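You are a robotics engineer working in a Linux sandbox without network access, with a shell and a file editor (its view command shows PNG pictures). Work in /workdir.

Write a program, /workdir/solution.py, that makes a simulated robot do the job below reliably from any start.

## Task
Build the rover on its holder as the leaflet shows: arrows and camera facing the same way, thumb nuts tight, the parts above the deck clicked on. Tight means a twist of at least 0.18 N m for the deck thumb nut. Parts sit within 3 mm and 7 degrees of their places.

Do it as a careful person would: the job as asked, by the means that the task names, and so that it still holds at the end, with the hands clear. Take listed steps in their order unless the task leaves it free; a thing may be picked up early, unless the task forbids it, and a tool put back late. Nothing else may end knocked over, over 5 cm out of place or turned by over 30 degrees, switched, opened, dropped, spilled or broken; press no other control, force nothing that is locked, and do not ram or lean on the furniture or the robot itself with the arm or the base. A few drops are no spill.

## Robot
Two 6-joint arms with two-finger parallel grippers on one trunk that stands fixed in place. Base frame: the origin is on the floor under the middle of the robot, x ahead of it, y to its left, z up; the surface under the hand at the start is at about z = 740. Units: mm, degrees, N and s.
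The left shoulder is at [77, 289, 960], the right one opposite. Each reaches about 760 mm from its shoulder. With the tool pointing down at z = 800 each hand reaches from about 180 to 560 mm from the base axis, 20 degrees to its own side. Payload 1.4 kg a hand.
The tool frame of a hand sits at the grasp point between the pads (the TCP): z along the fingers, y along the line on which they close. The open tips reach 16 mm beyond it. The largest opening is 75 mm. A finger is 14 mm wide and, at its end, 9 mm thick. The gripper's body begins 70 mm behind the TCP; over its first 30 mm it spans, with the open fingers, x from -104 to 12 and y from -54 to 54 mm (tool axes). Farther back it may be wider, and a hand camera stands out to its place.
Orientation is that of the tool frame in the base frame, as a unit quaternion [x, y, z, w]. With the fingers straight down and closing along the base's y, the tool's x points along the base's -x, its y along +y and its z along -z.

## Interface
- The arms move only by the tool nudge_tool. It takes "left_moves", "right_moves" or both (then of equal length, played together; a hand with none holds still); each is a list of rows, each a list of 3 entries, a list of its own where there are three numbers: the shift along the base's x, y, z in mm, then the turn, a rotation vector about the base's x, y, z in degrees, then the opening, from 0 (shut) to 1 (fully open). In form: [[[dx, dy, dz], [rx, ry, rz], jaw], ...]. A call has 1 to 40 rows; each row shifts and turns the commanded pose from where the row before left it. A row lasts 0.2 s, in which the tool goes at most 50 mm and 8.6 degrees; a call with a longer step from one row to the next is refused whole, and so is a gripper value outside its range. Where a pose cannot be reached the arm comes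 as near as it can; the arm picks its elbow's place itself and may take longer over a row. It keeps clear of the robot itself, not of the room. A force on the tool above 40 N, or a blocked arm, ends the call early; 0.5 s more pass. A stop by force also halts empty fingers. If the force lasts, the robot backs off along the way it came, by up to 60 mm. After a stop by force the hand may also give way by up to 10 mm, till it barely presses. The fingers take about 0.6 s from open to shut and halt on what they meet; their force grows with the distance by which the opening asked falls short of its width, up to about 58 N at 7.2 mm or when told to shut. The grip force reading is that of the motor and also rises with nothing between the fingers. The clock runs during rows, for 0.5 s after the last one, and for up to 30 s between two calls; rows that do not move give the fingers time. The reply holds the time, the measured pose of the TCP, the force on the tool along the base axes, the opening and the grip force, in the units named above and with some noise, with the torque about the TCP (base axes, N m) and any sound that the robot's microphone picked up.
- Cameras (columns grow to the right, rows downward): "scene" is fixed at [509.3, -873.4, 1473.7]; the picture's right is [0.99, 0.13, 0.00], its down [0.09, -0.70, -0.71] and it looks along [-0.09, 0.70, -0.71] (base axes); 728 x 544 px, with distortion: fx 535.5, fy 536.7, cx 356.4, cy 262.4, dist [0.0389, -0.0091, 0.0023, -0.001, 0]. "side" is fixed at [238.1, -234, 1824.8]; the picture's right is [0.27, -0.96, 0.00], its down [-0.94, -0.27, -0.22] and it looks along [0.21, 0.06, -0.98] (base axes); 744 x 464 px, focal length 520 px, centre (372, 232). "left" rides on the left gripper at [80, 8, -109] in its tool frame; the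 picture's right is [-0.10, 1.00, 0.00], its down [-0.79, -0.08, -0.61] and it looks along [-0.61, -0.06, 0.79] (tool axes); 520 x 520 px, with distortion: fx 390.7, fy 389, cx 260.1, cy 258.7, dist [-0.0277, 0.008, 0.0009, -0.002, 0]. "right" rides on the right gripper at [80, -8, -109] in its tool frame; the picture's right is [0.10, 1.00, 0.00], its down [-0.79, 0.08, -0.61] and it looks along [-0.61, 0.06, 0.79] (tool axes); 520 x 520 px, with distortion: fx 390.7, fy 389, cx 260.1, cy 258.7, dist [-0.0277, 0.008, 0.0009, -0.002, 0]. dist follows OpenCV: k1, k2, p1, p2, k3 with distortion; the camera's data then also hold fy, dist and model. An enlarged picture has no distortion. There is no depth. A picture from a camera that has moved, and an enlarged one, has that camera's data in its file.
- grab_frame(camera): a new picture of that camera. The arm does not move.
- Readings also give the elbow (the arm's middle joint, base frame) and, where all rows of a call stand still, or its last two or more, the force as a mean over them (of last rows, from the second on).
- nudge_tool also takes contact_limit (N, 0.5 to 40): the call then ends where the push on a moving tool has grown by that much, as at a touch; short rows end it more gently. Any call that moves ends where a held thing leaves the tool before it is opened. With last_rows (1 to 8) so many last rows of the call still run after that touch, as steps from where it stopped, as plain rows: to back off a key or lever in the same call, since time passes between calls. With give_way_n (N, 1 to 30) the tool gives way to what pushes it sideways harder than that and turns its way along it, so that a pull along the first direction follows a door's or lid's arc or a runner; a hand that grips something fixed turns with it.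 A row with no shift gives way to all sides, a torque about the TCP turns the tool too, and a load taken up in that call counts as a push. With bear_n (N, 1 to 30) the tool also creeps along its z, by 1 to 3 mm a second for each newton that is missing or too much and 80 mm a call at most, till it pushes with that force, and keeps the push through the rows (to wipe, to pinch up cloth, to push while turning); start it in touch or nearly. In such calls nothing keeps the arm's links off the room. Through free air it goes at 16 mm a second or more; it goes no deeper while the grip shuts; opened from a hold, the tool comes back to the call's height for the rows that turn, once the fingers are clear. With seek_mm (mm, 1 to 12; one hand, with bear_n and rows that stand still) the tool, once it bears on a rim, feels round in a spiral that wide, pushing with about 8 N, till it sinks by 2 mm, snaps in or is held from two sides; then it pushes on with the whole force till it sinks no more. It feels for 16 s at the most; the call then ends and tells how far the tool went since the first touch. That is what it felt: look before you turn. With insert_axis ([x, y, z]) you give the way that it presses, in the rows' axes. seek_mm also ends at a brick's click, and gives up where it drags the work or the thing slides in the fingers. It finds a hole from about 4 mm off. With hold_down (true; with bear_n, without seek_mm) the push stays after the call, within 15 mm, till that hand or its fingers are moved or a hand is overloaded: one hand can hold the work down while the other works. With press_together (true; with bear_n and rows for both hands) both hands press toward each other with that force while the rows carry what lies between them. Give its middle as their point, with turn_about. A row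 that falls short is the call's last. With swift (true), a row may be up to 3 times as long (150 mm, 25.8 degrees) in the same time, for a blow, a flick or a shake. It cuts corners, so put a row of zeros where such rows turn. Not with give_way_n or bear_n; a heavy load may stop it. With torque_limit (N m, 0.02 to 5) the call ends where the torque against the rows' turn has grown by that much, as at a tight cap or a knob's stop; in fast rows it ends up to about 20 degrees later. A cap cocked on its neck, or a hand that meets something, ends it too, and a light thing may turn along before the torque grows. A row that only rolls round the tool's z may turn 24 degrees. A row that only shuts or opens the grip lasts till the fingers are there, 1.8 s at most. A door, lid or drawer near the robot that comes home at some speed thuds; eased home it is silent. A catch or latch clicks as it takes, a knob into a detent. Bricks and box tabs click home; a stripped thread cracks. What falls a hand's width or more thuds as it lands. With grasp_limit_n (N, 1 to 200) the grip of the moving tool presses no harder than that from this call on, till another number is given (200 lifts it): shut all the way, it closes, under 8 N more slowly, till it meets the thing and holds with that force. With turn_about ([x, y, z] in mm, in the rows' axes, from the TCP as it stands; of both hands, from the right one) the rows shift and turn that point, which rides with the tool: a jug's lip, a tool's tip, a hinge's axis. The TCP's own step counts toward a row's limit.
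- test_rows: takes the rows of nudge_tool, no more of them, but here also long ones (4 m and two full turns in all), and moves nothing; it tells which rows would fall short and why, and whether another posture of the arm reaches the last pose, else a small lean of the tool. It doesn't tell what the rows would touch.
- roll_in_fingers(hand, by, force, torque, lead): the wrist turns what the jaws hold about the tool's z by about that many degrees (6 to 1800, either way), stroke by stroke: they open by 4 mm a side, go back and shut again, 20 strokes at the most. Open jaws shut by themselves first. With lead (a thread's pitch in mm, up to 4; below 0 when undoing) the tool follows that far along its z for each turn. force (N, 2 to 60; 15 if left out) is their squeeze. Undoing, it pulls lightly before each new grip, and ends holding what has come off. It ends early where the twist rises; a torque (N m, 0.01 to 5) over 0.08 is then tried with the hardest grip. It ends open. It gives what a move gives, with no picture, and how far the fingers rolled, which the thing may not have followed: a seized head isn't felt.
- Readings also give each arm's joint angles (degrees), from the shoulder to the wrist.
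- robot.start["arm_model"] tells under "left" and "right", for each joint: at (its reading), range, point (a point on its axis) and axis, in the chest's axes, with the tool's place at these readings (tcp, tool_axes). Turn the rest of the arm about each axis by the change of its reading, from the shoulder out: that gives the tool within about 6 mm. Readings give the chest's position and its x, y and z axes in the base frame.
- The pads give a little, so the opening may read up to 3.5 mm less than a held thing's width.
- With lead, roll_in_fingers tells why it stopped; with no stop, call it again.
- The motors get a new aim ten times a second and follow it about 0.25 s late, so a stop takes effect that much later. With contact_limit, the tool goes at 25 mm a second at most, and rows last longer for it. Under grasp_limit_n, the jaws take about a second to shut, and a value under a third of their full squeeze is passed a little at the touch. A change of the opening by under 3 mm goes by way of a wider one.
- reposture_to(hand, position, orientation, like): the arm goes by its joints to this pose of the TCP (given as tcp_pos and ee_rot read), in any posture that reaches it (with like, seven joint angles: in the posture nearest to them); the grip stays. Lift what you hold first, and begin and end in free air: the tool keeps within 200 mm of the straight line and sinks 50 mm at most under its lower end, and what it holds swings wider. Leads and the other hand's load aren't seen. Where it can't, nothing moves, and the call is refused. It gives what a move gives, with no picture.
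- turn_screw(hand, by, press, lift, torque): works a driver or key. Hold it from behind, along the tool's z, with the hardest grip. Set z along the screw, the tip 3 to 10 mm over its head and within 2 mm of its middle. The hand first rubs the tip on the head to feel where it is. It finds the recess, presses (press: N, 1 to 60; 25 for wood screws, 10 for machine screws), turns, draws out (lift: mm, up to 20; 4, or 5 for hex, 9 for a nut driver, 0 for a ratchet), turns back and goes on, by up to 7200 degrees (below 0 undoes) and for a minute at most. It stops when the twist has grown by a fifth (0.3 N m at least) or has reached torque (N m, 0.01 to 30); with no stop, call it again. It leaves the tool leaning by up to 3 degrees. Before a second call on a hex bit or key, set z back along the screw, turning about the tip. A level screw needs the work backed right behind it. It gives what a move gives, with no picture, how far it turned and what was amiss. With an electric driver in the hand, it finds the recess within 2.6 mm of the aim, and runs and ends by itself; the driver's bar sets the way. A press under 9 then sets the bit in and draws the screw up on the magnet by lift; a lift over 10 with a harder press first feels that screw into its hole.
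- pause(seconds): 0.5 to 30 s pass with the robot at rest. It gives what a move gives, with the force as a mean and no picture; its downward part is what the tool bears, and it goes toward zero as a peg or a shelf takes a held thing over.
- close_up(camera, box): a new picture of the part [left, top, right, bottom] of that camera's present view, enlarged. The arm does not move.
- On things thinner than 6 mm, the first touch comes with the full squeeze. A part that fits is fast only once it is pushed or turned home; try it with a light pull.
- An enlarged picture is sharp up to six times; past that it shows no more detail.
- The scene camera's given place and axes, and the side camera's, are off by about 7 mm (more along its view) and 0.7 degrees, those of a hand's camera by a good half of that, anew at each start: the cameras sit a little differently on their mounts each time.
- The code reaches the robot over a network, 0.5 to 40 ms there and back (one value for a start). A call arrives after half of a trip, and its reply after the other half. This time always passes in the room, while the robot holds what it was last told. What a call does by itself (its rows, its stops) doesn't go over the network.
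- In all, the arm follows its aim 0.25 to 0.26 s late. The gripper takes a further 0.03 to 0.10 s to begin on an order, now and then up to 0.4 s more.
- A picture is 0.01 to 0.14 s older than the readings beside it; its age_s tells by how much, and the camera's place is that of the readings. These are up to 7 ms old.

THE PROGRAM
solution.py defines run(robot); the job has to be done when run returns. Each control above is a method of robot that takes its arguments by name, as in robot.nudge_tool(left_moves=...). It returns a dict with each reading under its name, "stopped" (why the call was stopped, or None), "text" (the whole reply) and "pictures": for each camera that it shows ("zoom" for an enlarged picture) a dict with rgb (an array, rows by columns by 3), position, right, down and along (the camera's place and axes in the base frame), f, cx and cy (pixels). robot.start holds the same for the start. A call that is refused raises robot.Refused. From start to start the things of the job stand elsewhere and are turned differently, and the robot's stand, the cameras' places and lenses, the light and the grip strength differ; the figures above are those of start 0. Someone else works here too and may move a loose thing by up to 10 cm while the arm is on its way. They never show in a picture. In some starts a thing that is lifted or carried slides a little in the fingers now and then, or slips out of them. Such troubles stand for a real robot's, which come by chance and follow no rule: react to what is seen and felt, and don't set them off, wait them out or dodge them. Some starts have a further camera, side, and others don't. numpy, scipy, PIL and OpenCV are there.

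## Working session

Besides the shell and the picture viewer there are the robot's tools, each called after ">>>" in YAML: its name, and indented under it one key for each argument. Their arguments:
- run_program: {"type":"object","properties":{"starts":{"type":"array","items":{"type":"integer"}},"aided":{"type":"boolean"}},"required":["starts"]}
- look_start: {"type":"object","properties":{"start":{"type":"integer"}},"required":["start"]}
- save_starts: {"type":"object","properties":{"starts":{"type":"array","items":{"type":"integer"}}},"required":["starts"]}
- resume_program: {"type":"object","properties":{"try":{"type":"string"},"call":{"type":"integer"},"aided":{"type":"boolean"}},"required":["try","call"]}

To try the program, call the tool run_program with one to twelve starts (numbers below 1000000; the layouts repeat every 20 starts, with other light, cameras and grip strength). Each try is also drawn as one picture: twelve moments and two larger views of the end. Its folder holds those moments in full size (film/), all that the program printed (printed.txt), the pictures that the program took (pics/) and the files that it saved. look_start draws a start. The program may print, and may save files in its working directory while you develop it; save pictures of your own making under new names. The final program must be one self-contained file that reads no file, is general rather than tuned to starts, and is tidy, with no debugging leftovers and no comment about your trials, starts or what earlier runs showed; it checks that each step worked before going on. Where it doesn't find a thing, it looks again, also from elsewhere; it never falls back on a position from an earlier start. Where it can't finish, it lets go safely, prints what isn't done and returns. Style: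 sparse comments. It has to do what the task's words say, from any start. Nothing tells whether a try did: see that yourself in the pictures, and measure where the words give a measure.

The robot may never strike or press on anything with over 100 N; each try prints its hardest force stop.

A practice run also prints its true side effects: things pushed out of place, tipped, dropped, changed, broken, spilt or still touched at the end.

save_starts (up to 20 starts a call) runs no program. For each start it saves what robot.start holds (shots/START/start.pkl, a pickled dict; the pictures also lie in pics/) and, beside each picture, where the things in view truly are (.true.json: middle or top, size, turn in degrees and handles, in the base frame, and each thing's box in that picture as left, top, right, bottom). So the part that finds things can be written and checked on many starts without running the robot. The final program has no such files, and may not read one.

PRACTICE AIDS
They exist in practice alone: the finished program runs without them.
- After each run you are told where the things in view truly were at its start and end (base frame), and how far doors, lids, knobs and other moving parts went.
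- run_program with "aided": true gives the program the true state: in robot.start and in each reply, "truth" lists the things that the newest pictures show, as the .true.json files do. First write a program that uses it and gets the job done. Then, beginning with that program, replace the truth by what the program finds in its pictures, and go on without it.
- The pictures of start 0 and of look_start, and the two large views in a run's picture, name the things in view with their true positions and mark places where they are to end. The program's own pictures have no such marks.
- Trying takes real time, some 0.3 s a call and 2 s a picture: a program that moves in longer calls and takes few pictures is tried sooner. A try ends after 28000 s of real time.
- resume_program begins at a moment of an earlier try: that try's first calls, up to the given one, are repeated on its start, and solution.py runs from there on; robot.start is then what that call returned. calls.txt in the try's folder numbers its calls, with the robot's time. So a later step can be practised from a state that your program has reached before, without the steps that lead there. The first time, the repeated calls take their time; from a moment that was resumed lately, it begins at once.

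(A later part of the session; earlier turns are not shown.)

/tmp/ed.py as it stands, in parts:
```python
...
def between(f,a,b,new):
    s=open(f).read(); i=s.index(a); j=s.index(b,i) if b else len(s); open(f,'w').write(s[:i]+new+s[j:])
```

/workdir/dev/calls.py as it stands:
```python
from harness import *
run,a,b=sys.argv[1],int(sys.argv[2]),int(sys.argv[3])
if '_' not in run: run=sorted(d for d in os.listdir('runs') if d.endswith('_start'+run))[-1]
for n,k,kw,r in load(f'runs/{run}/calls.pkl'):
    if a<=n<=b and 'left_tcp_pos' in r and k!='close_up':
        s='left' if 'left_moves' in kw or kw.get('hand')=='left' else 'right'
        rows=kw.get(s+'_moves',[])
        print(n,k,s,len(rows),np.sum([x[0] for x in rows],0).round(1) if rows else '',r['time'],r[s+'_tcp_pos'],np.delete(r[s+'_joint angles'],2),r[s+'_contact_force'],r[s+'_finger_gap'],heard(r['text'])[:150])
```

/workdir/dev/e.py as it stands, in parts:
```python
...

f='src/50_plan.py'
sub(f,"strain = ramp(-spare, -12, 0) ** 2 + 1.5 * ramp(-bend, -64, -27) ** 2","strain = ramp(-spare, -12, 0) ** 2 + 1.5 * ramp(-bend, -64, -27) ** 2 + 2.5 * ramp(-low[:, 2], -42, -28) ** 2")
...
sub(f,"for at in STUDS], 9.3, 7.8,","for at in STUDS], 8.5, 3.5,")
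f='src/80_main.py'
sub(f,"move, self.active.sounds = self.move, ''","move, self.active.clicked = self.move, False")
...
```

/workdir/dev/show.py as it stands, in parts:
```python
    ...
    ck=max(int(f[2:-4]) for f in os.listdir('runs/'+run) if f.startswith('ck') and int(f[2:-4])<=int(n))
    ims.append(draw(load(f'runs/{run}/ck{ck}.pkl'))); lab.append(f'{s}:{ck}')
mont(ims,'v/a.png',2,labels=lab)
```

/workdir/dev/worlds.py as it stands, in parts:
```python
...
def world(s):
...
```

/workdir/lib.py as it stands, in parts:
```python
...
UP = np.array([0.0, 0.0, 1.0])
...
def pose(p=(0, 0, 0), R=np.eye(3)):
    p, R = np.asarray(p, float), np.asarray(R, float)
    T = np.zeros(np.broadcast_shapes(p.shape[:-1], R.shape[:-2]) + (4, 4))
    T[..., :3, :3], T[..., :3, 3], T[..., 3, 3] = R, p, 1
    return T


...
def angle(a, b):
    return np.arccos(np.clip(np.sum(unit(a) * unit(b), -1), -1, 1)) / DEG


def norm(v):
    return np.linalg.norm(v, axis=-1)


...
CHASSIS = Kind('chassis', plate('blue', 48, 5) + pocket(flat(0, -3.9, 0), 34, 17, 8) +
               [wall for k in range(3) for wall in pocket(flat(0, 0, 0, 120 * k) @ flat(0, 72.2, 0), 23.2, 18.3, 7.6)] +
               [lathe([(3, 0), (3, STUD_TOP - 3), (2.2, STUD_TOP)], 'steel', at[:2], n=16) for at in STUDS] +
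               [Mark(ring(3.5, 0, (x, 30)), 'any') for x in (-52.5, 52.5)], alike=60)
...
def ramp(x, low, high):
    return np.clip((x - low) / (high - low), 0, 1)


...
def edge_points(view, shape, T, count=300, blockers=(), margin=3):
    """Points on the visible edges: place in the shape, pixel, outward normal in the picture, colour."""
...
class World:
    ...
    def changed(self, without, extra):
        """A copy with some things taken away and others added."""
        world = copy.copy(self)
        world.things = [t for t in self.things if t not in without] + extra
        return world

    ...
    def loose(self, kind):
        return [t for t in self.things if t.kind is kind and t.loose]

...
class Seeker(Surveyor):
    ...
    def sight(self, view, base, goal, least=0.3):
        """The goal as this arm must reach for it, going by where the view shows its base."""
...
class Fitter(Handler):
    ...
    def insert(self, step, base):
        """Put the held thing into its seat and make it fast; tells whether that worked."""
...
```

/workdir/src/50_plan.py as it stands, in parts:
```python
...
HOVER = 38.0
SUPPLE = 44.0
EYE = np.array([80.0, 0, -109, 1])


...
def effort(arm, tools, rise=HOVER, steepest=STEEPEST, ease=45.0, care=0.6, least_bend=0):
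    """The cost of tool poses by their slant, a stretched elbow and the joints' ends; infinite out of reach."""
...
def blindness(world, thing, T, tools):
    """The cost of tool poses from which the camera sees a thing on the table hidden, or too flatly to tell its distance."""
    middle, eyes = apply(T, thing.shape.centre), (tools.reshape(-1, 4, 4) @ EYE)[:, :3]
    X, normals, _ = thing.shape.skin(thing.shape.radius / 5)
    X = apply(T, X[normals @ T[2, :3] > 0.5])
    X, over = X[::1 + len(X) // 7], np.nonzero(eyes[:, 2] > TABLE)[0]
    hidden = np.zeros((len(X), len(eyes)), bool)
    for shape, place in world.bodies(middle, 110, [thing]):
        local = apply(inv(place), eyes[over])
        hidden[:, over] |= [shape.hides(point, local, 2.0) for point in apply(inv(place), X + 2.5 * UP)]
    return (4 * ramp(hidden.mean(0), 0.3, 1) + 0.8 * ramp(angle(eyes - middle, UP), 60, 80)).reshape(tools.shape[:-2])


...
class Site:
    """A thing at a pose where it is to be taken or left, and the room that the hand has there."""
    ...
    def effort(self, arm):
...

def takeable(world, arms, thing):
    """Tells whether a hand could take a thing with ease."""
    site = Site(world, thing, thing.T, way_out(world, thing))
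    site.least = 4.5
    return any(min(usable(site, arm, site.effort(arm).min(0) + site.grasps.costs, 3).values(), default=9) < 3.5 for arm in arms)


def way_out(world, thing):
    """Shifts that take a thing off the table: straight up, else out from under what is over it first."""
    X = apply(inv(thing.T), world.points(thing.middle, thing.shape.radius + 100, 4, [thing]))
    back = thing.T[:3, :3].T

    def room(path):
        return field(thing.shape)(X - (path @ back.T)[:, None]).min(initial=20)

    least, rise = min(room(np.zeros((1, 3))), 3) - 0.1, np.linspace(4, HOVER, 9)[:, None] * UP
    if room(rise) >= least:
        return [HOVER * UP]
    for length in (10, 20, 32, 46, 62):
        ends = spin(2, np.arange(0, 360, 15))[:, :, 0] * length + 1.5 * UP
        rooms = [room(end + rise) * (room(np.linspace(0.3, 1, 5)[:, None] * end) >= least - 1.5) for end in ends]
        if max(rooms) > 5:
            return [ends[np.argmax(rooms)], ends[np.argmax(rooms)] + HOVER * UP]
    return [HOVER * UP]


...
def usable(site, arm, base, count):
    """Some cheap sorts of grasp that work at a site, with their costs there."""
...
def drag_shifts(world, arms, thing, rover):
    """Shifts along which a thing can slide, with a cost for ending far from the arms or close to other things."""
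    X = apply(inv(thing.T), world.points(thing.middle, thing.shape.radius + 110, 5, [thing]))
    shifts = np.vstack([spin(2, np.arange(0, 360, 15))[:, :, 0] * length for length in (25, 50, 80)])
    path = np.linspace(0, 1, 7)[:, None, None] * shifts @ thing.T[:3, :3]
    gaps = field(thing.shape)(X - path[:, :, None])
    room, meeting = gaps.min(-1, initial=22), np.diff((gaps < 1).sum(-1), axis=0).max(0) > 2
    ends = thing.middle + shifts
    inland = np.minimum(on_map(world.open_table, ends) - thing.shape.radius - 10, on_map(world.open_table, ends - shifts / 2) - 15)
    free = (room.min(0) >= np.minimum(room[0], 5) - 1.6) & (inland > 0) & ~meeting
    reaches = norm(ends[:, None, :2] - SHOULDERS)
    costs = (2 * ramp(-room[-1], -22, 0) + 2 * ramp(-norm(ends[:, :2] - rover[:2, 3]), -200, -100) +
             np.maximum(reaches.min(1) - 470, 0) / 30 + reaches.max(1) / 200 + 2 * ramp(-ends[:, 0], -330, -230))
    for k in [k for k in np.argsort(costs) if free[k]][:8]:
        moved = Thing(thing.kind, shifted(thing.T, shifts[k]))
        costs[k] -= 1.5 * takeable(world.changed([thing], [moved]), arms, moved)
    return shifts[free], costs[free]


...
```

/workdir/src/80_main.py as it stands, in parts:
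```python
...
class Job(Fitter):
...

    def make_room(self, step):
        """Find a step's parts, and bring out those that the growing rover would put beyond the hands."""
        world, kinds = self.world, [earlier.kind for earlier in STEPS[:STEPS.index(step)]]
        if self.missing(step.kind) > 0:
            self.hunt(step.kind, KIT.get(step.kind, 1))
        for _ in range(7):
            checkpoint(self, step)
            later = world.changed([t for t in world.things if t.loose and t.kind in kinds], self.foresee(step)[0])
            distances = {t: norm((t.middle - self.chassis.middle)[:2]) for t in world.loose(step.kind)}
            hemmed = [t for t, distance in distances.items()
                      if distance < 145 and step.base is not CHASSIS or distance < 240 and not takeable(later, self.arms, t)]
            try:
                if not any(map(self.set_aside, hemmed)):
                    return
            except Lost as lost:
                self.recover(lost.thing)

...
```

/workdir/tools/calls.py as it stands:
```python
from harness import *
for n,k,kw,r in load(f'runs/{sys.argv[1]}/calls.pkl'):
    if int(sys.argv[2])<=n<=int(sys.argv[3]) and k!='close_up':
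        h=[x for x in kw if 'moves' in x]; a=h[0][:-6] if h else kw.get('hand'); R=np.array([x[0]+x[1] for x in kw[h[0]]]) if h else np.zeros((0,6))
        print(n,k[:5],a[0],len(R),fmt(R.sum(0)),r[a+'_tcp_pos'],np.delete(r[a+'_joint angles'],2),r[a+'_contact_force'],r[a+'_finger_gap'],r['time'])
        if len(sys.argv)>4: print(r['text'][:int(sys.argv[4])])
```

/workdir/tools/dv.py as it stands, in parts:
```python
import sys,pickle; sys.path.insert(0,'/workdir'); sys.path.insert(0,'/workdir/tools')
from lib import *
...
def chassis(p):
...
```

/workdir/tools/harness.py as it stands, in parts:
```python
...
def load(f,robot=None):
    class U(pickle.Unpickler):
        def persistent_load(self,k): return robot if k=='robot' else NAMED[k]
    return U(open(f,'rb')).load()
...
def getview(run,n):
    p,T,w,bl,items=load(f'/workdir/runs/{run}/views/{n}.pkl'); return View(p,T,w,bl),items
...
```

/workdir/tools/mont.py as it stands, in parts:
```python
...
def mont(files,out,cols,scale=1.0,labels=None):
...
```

```bash
cd /workdir; cat > /tmp/e1.py <<'E'
import sys
sys.path.insert(0,'/workdir/tools'); from ed import *
P='src/50_plan.py'
between(P,"def takeable(world, arms, thing):","def way_out(",'''def taking_cost(world, arms, thing):
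    """The least cost of taking a thing with room to spare; up to EASY is no trouble."""
    site = Site(world, thing, thing.T, way_out(world, thing))
    site.least = 4.5
    return min(min(usable(site, arm, site.effort(arm).min(0) + site.grasps.costs, 3).values(), default=99) for arm in arms)


''')
sub(P,"1.5 * takeable(world.changed([thing], [moved]), arms, moved)","1.5 * (taking_cost(world.changed([thing], [moved]), arms, moved) < EASY)")
sub(P,"SUPPLE = 44.0\n","SUPPLE = 44.0\nEASY = 3.5\n")
sub(P,"0.8 * ramp(angle(eyes - middle, UP), 60, 80)","0.6 * ramp(angle(eyes - middle, UP), 66, 84)")
M='src/80_main.py'
between(M,"            distances = {t: norm(","            try:\n                if not any(map(self.set_aside","            hemmed = [t for t in world.loose(step.kind) if self.hemmed_in(t, step, later)]\n")
sub(M,"    def make_room(self, step):",'''    def hemmed_in(self, thing, step, later):
        distance = norm((thing.middle - self.chassis.middle)[:2])
        if distance > 260 or distance < 145 and step.base is not CHASSIS:
            return distance < 145
        cost = taking_cost(later, self.arms, thing)
        return cost > EASY and (distance < 180 or cost > taking_cost(self.world, self.arms, thing) + 1)

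    def make_room(self, step):''')
E
python3 /tmp/e1.py; cat > dev/t2.py <<'E'
from harness import *
from dv import mont
ims=[];lab=[]
for a in sys.argv[1:]:
    s,n=a.split(':'); run=sorted(d for d in os.listdir('runs') if d.endswith('_start'+s))[-1]
    ck=max(int(f[2:-4]) for f in os.listdir('runs/'+run) if f.startswith('ck') and int(f[2:-4])<=int(n))
    b=load(f'runs/{run}/ck{ck}.pkl'); v,items=getview(run,n); P=[it for _,it in items if it][0][1][:3,3]
    out=[]; lib.say=lambda *a,**k: out.append((a,k))
    seen=b.sight(v,b.plate,pose(P),0.5); x,k=out[-1]; print(a,seen is not None,*map(fmt,x))
    im=v.rgb.copy()
    for p in edge_points(v,*k['item'],500)[1]: im[int(p[1]),int(p[0])]=(255,0,255)
    ims.append(cv2.resize(im,(390,390),interpolation=cv2.INTER_AREA)); lab.append(a)
mont(ims,'v/a.png',4,labels=lab)
E
grep -n "refit driver\|at grasp" runs/038_start166/say.txt | head -8 | cut -c1-90; ./py dev/t2.py 166:585 166:587 166:599 166:608 177:63 177:561 172:63 166:65
```

```text
23:66 refit driver board [-21.1 -15.6 2.1 -0.4 -0.1 -0.3] 0.53 0.80 0.98
25:68 refit driver board [13.6 11.5 0.3 0.3 0.1 0.2] 0.90 0.90 0.78
27:70 at grasp [5.6 -1.4 14.4 -0.5 -0.3 0.5] 0.82 0.93
28:72 at grasp [9.5 -8.1 1.9 1.5 2.1 -1.1] 0.85 0.89
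29:74 at grasp [8.0 -6.4 3.2 1.3 1.5 -0.9] 0.84 0.88
30:76 at grasp [8.3 -6.9 2.7 1.4 1.7 -1.0] 0.84 0.88
31:78 at grasp [8.4 -6.9 2.6 1.3 1.7 -1.0] 0.84 0.88
33:82 refit driver board [-6.6 -5.8 1.8 -0.3 0.1 0.1] 0.81 0.87 1.00
166:585 True base [-0.7 -2.1 2.8 0.0 -0.2 -0.4] 0.95 0.21
166:587 True base [-1.0 -2.0 2.2 -0.2 -0.1 -0.3] 0.89 0.19
166:599 True base [-0.2 4.1 0.9 -0.1 -0.1 -0.4] 0.95 0.15
166:608 False base [-1.4 0.5 -0.3 0.1 0.1 0.2] 0.17 0.31
177:63 True base [-0.5 1.2 2.6 -0.0 0.3 -0.4] 0.53 0.23
177:561 False base [-0.2 0.0 -0.8 0.0 -0.8 -0.0] 0.33 0.84
172:63 True base [0.2 0.6 1.0 0.1 0.0 -0.0] 0.58 0.33Traceback (most recent call last):
  File "/workdir/dev/t2.py", line 7, in <module>
    b=load(f'runs/{run}/ck{ck}.pkl'); v,items=getview(run,n); P=[it for _,it in items if it][0][1][:3,3]
                                              ~~~~~~~^^^^^^^
  File "/workdir/tools/harness.py", line 47, in getview
    p,T,w,bl,items=load(f'/workdir/runs/{run}/views/{n}.pkl'); return View(p,T,w,bl),items
                   ~~~~^^^^^^^^^^^^^^^^^^^^^^^^^^^^^^^^^^^^^^
  File "/workdir/tools/harness.py", line 17, in load
    return U(open(f,'rb')).load()
             ~~~~^^^^^^^^
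FileNotFoundError: [Errno 2] No such file or directory: '/workdir/runs/038_start166/views/65.pkl'
```

View /workdir/v/a.png

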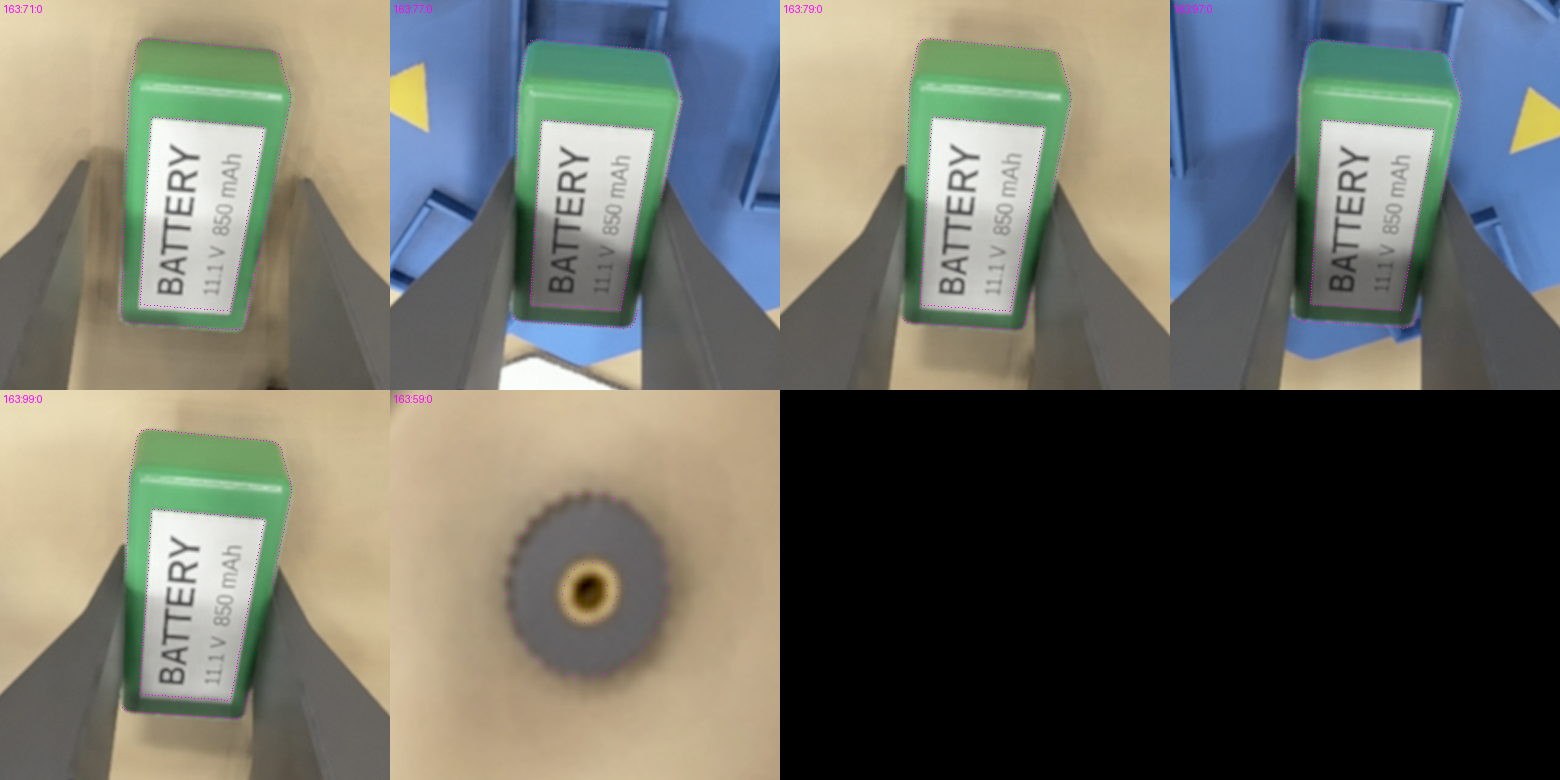

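```bash
cd /workdir; awk '$1>=60 && $1<=109' runs/038_start166/say.txt | cut -c1-130; ./py dev/calls.py 166 69 73 | cut -c1-200; ./py dev/t2.py 166:66 166:68 166:72 166:82 166:87 166:91 177:561 177:63
```

```text
61 hunt thumb nut
61 refit wheel drive [0.0 0.0 -0.0 0.0 0.0 0.0] 0.00 0.00 0.00
61 refit wheel drive [0.3 4.4 -1.7 2.1 -0.6 0.5] 0.96 0.80 0.03
61 refit thumb nut [-0.0 0.0 0.0 0.0 0.0 0.0] 0.00 0.00 0.00
61 refit thumb nut [-2.8 -2.7 1.5 0.1 -0.2 4.5] 1.00 0.94 1.00
61 refit spacer [-2.8 -2.9 0.8 0.1 0.6 0.9] 1.00 1.00 0.22
61 refit spacer [0.0 -0.0 0.8 0.0 0.0 0.0] 0.00 0.00 0.00
61 noticed thumb nut [348.3 -138.9 741.7] [-0.0 -0.0 1.0] 0.90 0.95
61 == aside driver board [610.8 -169.1 748.5] right 2.98 [432.0 32.0 740.0] 143.40
66 refit driver board [-21.1 -15.6 2.1 -0.4 -0.1 -0.3] 0.53 0.80 0.98
66 refit mast [11.2 -4.9 1.4 0.8 -0.5 8.4] 0.17 0.19 0.30
68 refit driver board [13.6 11.5 0.3 0.3 0.1 0.2] 0.90 0.90 0.78
68 refit mast [8.2 -1.0 1.9 0.1 0.6 1.5] 0.86 0.97 0.74
70 at grasp [5.6 -1.4 14.4 -0.5 -0.3 0.5] 0.82 0.93
72 at grasp [9.5 -8.1 1.9 1.5 2.1 -1.1] 0.85 0.89
74 at grasp [8.0 -6.4 3.2 1.3 1.5 -0.9] 0.84 0.88
76 at grasp [8.3 -6.9 2.7 1.4 1.7 -1.0] 0.84 0.88
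78 at grasp [8.4 -6.9 2.6 1.3 1.7 -1.0] 0.84 0.88
80 == aside driver board [615.6 -167.7 748.5] right 3.92 [432.0 32.0 740.0] 174.80
82 refit driver board [-6.6 -5.8 1.8 -0.3 0.1 0.1] 0.81 0.87 1.00
82 refit mast [3.0 1.7 0.3 0.2 0.1 -0.8] 0.92 0.94 0.42
84 at grasp [9.5 4.7 11.8 -0.3 -0.8 -0.5] 0.33 0.49
85 == aside driver board [624.3 -167.5 750.4] right 4.15 [432.0 32.0 740.0] 182.50
88 refit driver board [2.2 3.3 -0.3 0.2 -0.1 -0.0] 0.83 0.89 1.00
88 refit mast [-3.5 -1.5 -0.8 -0.1 0.1 0.1] 0.93 0.97 0.70
90 at grasp [5.4 -0.3 12.5 -0.4 -0.6 0.1] 0.82 0.90
92 at grasp [10.9 -8.0 2.2 1.3 2.0 -0.9] 0.83 0.89
94 at grasp [8.3 -5.3 3.9 1.1 1.5 -0.7] 0.83 0.87
96 at grasp [8.8 -5.8 3.0 1.3 1.7 -0.8] 0.84 0.88
98 at grasp [7.4 -4.3 4.1 1.1 1.3 -0.6] 0.84 0.87
100 == drag driver board [615.6 -167.6 748.3] right [8.7 59.0 64.9 39.6 90.4 98.5] [-20.7 -77.3 0.0] 200.50
102 refit driver board [0.1 2.1 0.5 -0.1 -0.1 0.0] 0.86 0.89 0.98
102 refit mast [-5.4 -0.1 -1.1 0.2 -0.3 -1.7] 0.79 0.97 1.00
104 refit driver board [0.7 0.9 -0.5 -0.1 -0.1 0.0] 0.84 0.88 0.90
106 pressed [1.1 0.3 0.9]
107 dragged [-20.5 -77.5 0.9] [-20.7 -77.3 0.0]
109 refit driver board [2.2 0.7 0.1 0.1 0.0 -0.3] 0.86 0.86 0.99
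109 == battery [430.4 301.9 752.0] left seat None 0.81 7.98 7.50 217.60 False
69 nudge_tool right 10 [-23.9  -8.1 -77.4] 162.7 [602.2, -171.7, 788.4] [ 14.9  65.   48.7  48.5 107.1  53.1] [0.1, -0.3, 0.7] 37.0 
71 nudge_tool right 8 [ -6.4   3.8 -19.7] 165.0 [612.2, -168.6, 779.4] [ 15.1  64.6  52.3  41.9 107.8  53.1] [0.5, 0.3, 4.5] 37.0 
73 nudge_tool right 6 [-2.   2.1  1.3] 166.8 [609.1, -168.2, 779.5] [ 15.1  64.5  52.4  42.6 107.4  53. ] [-2.6, -0.6, 3.5] 37.0 
166:66 False base [2.0 -0.8 0.1 0.0 0.1 0.1] 0.13 0.07
166:68 False base [-0.3 -0.0 -0.0 0.0 -0.0 -0.0] 0.00 0.00
166:72 False base [0.1 -1.5 -2.0 -0.2 -0.2 -0.0] 0.42 0.04
166:82 False base [3.1 -1.6 -1.6 -0.0 -0.1 -0.0] 0.27 0.07Traceback (most recent call last):
  File "/workdir/dev/t2.py", line 7, in <module>
    b=load(f'runs/{run}/ck{ck}.pkl'); v,items=getview(run,n); P=[it for _,it in items if it][0][1][:3,3]
                                              ~~~~~~~^^^^^^^
  File "/workdir/tools/harness.py", line 47, in getview
    p,T,w,bl,items=load(f'/workdir/runs/{run}/views/{n}.pkl'); return View(p,T,w,bl),items
                   ~~~~^^^^^^^^^^^^^^^^^^^^^^^^^^^^^^^^^^^^^^
  File "/workdir/tools/harness.py", line 17, in load
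    return U(open(f,'rb')).load()
             ~~~~^^^^^^^^
FileNotFoundError: [Errno 2] No such file or directory: '/workdir/runs/038_start166/views/87.pkl'
```

View /workdir/v/a.png

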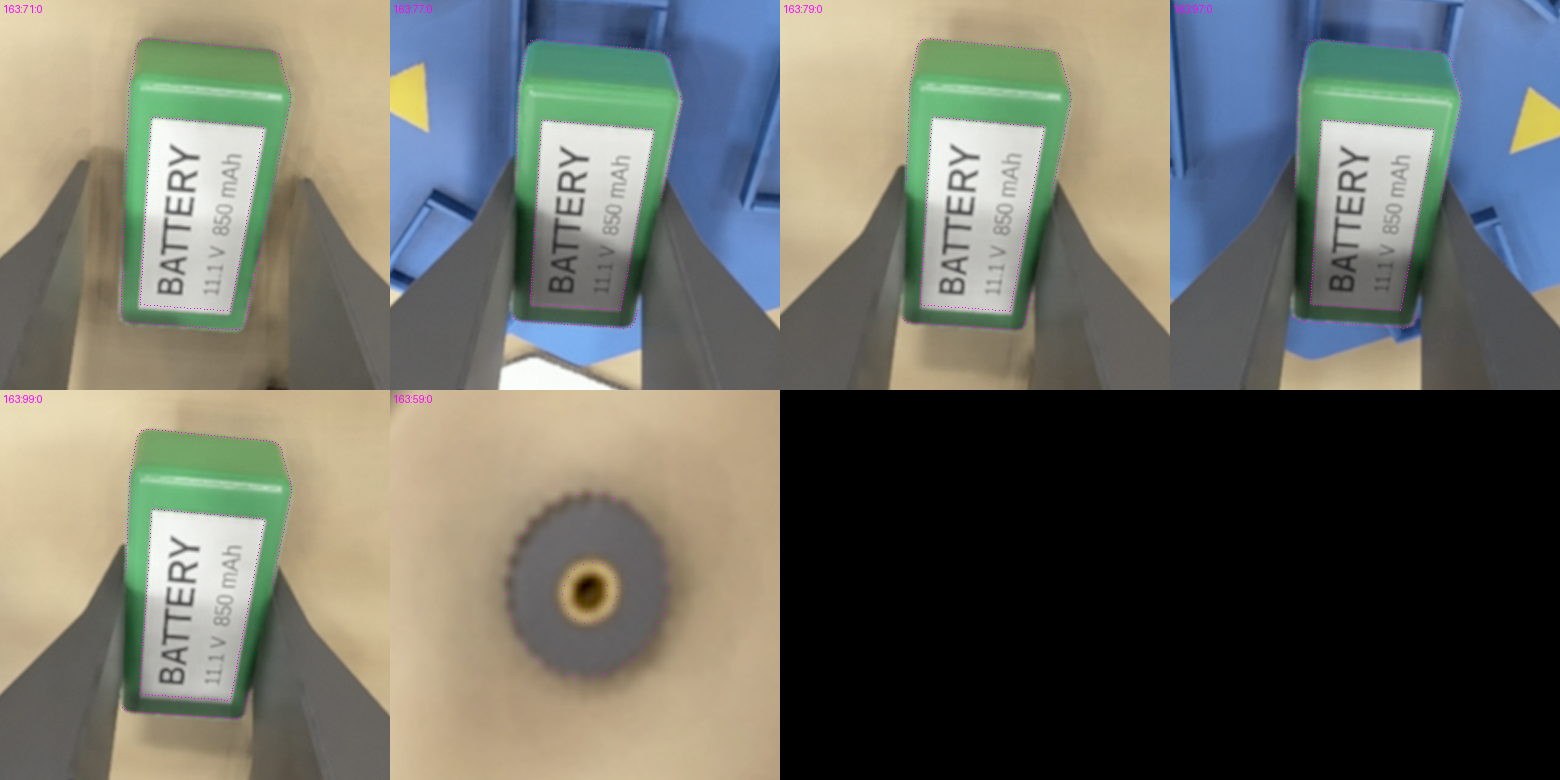

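```bash
cd /workdir; wc -l src/*.py; cat tools/build.sh; cat solution.py
```

```text
    89 src/10_base.py
   137 src/20_shape.py
   148 src/25_parts.py
   257 src/30_fit.py
   168 src/35_table.py
   312 src/40_arm.py
   165 src/45_world.py
   440 src/50_plan.py
    55 src/55_steps.py
   146 src/60_survey.py
   103 src/65_seek.py
   204 src/70_skills.py
   211 src/75_fit_in.py
   183 src/80_main.py
  2618 total
#!/bin/bash
cd /workdir; cat src/*.py > lib.py
import sys; sys.path[:0]=['/workdir','/workdir/tools']
from harness import *
import resource
def run(robot):
    CUR['log']=open('say.txt','w'); spy=CUR['spy']=Spy(robot)
    try: lib.run(spy)
    finally: finish(); print('rss',resource.getrusage(0).ru_maxrss//1024)
```

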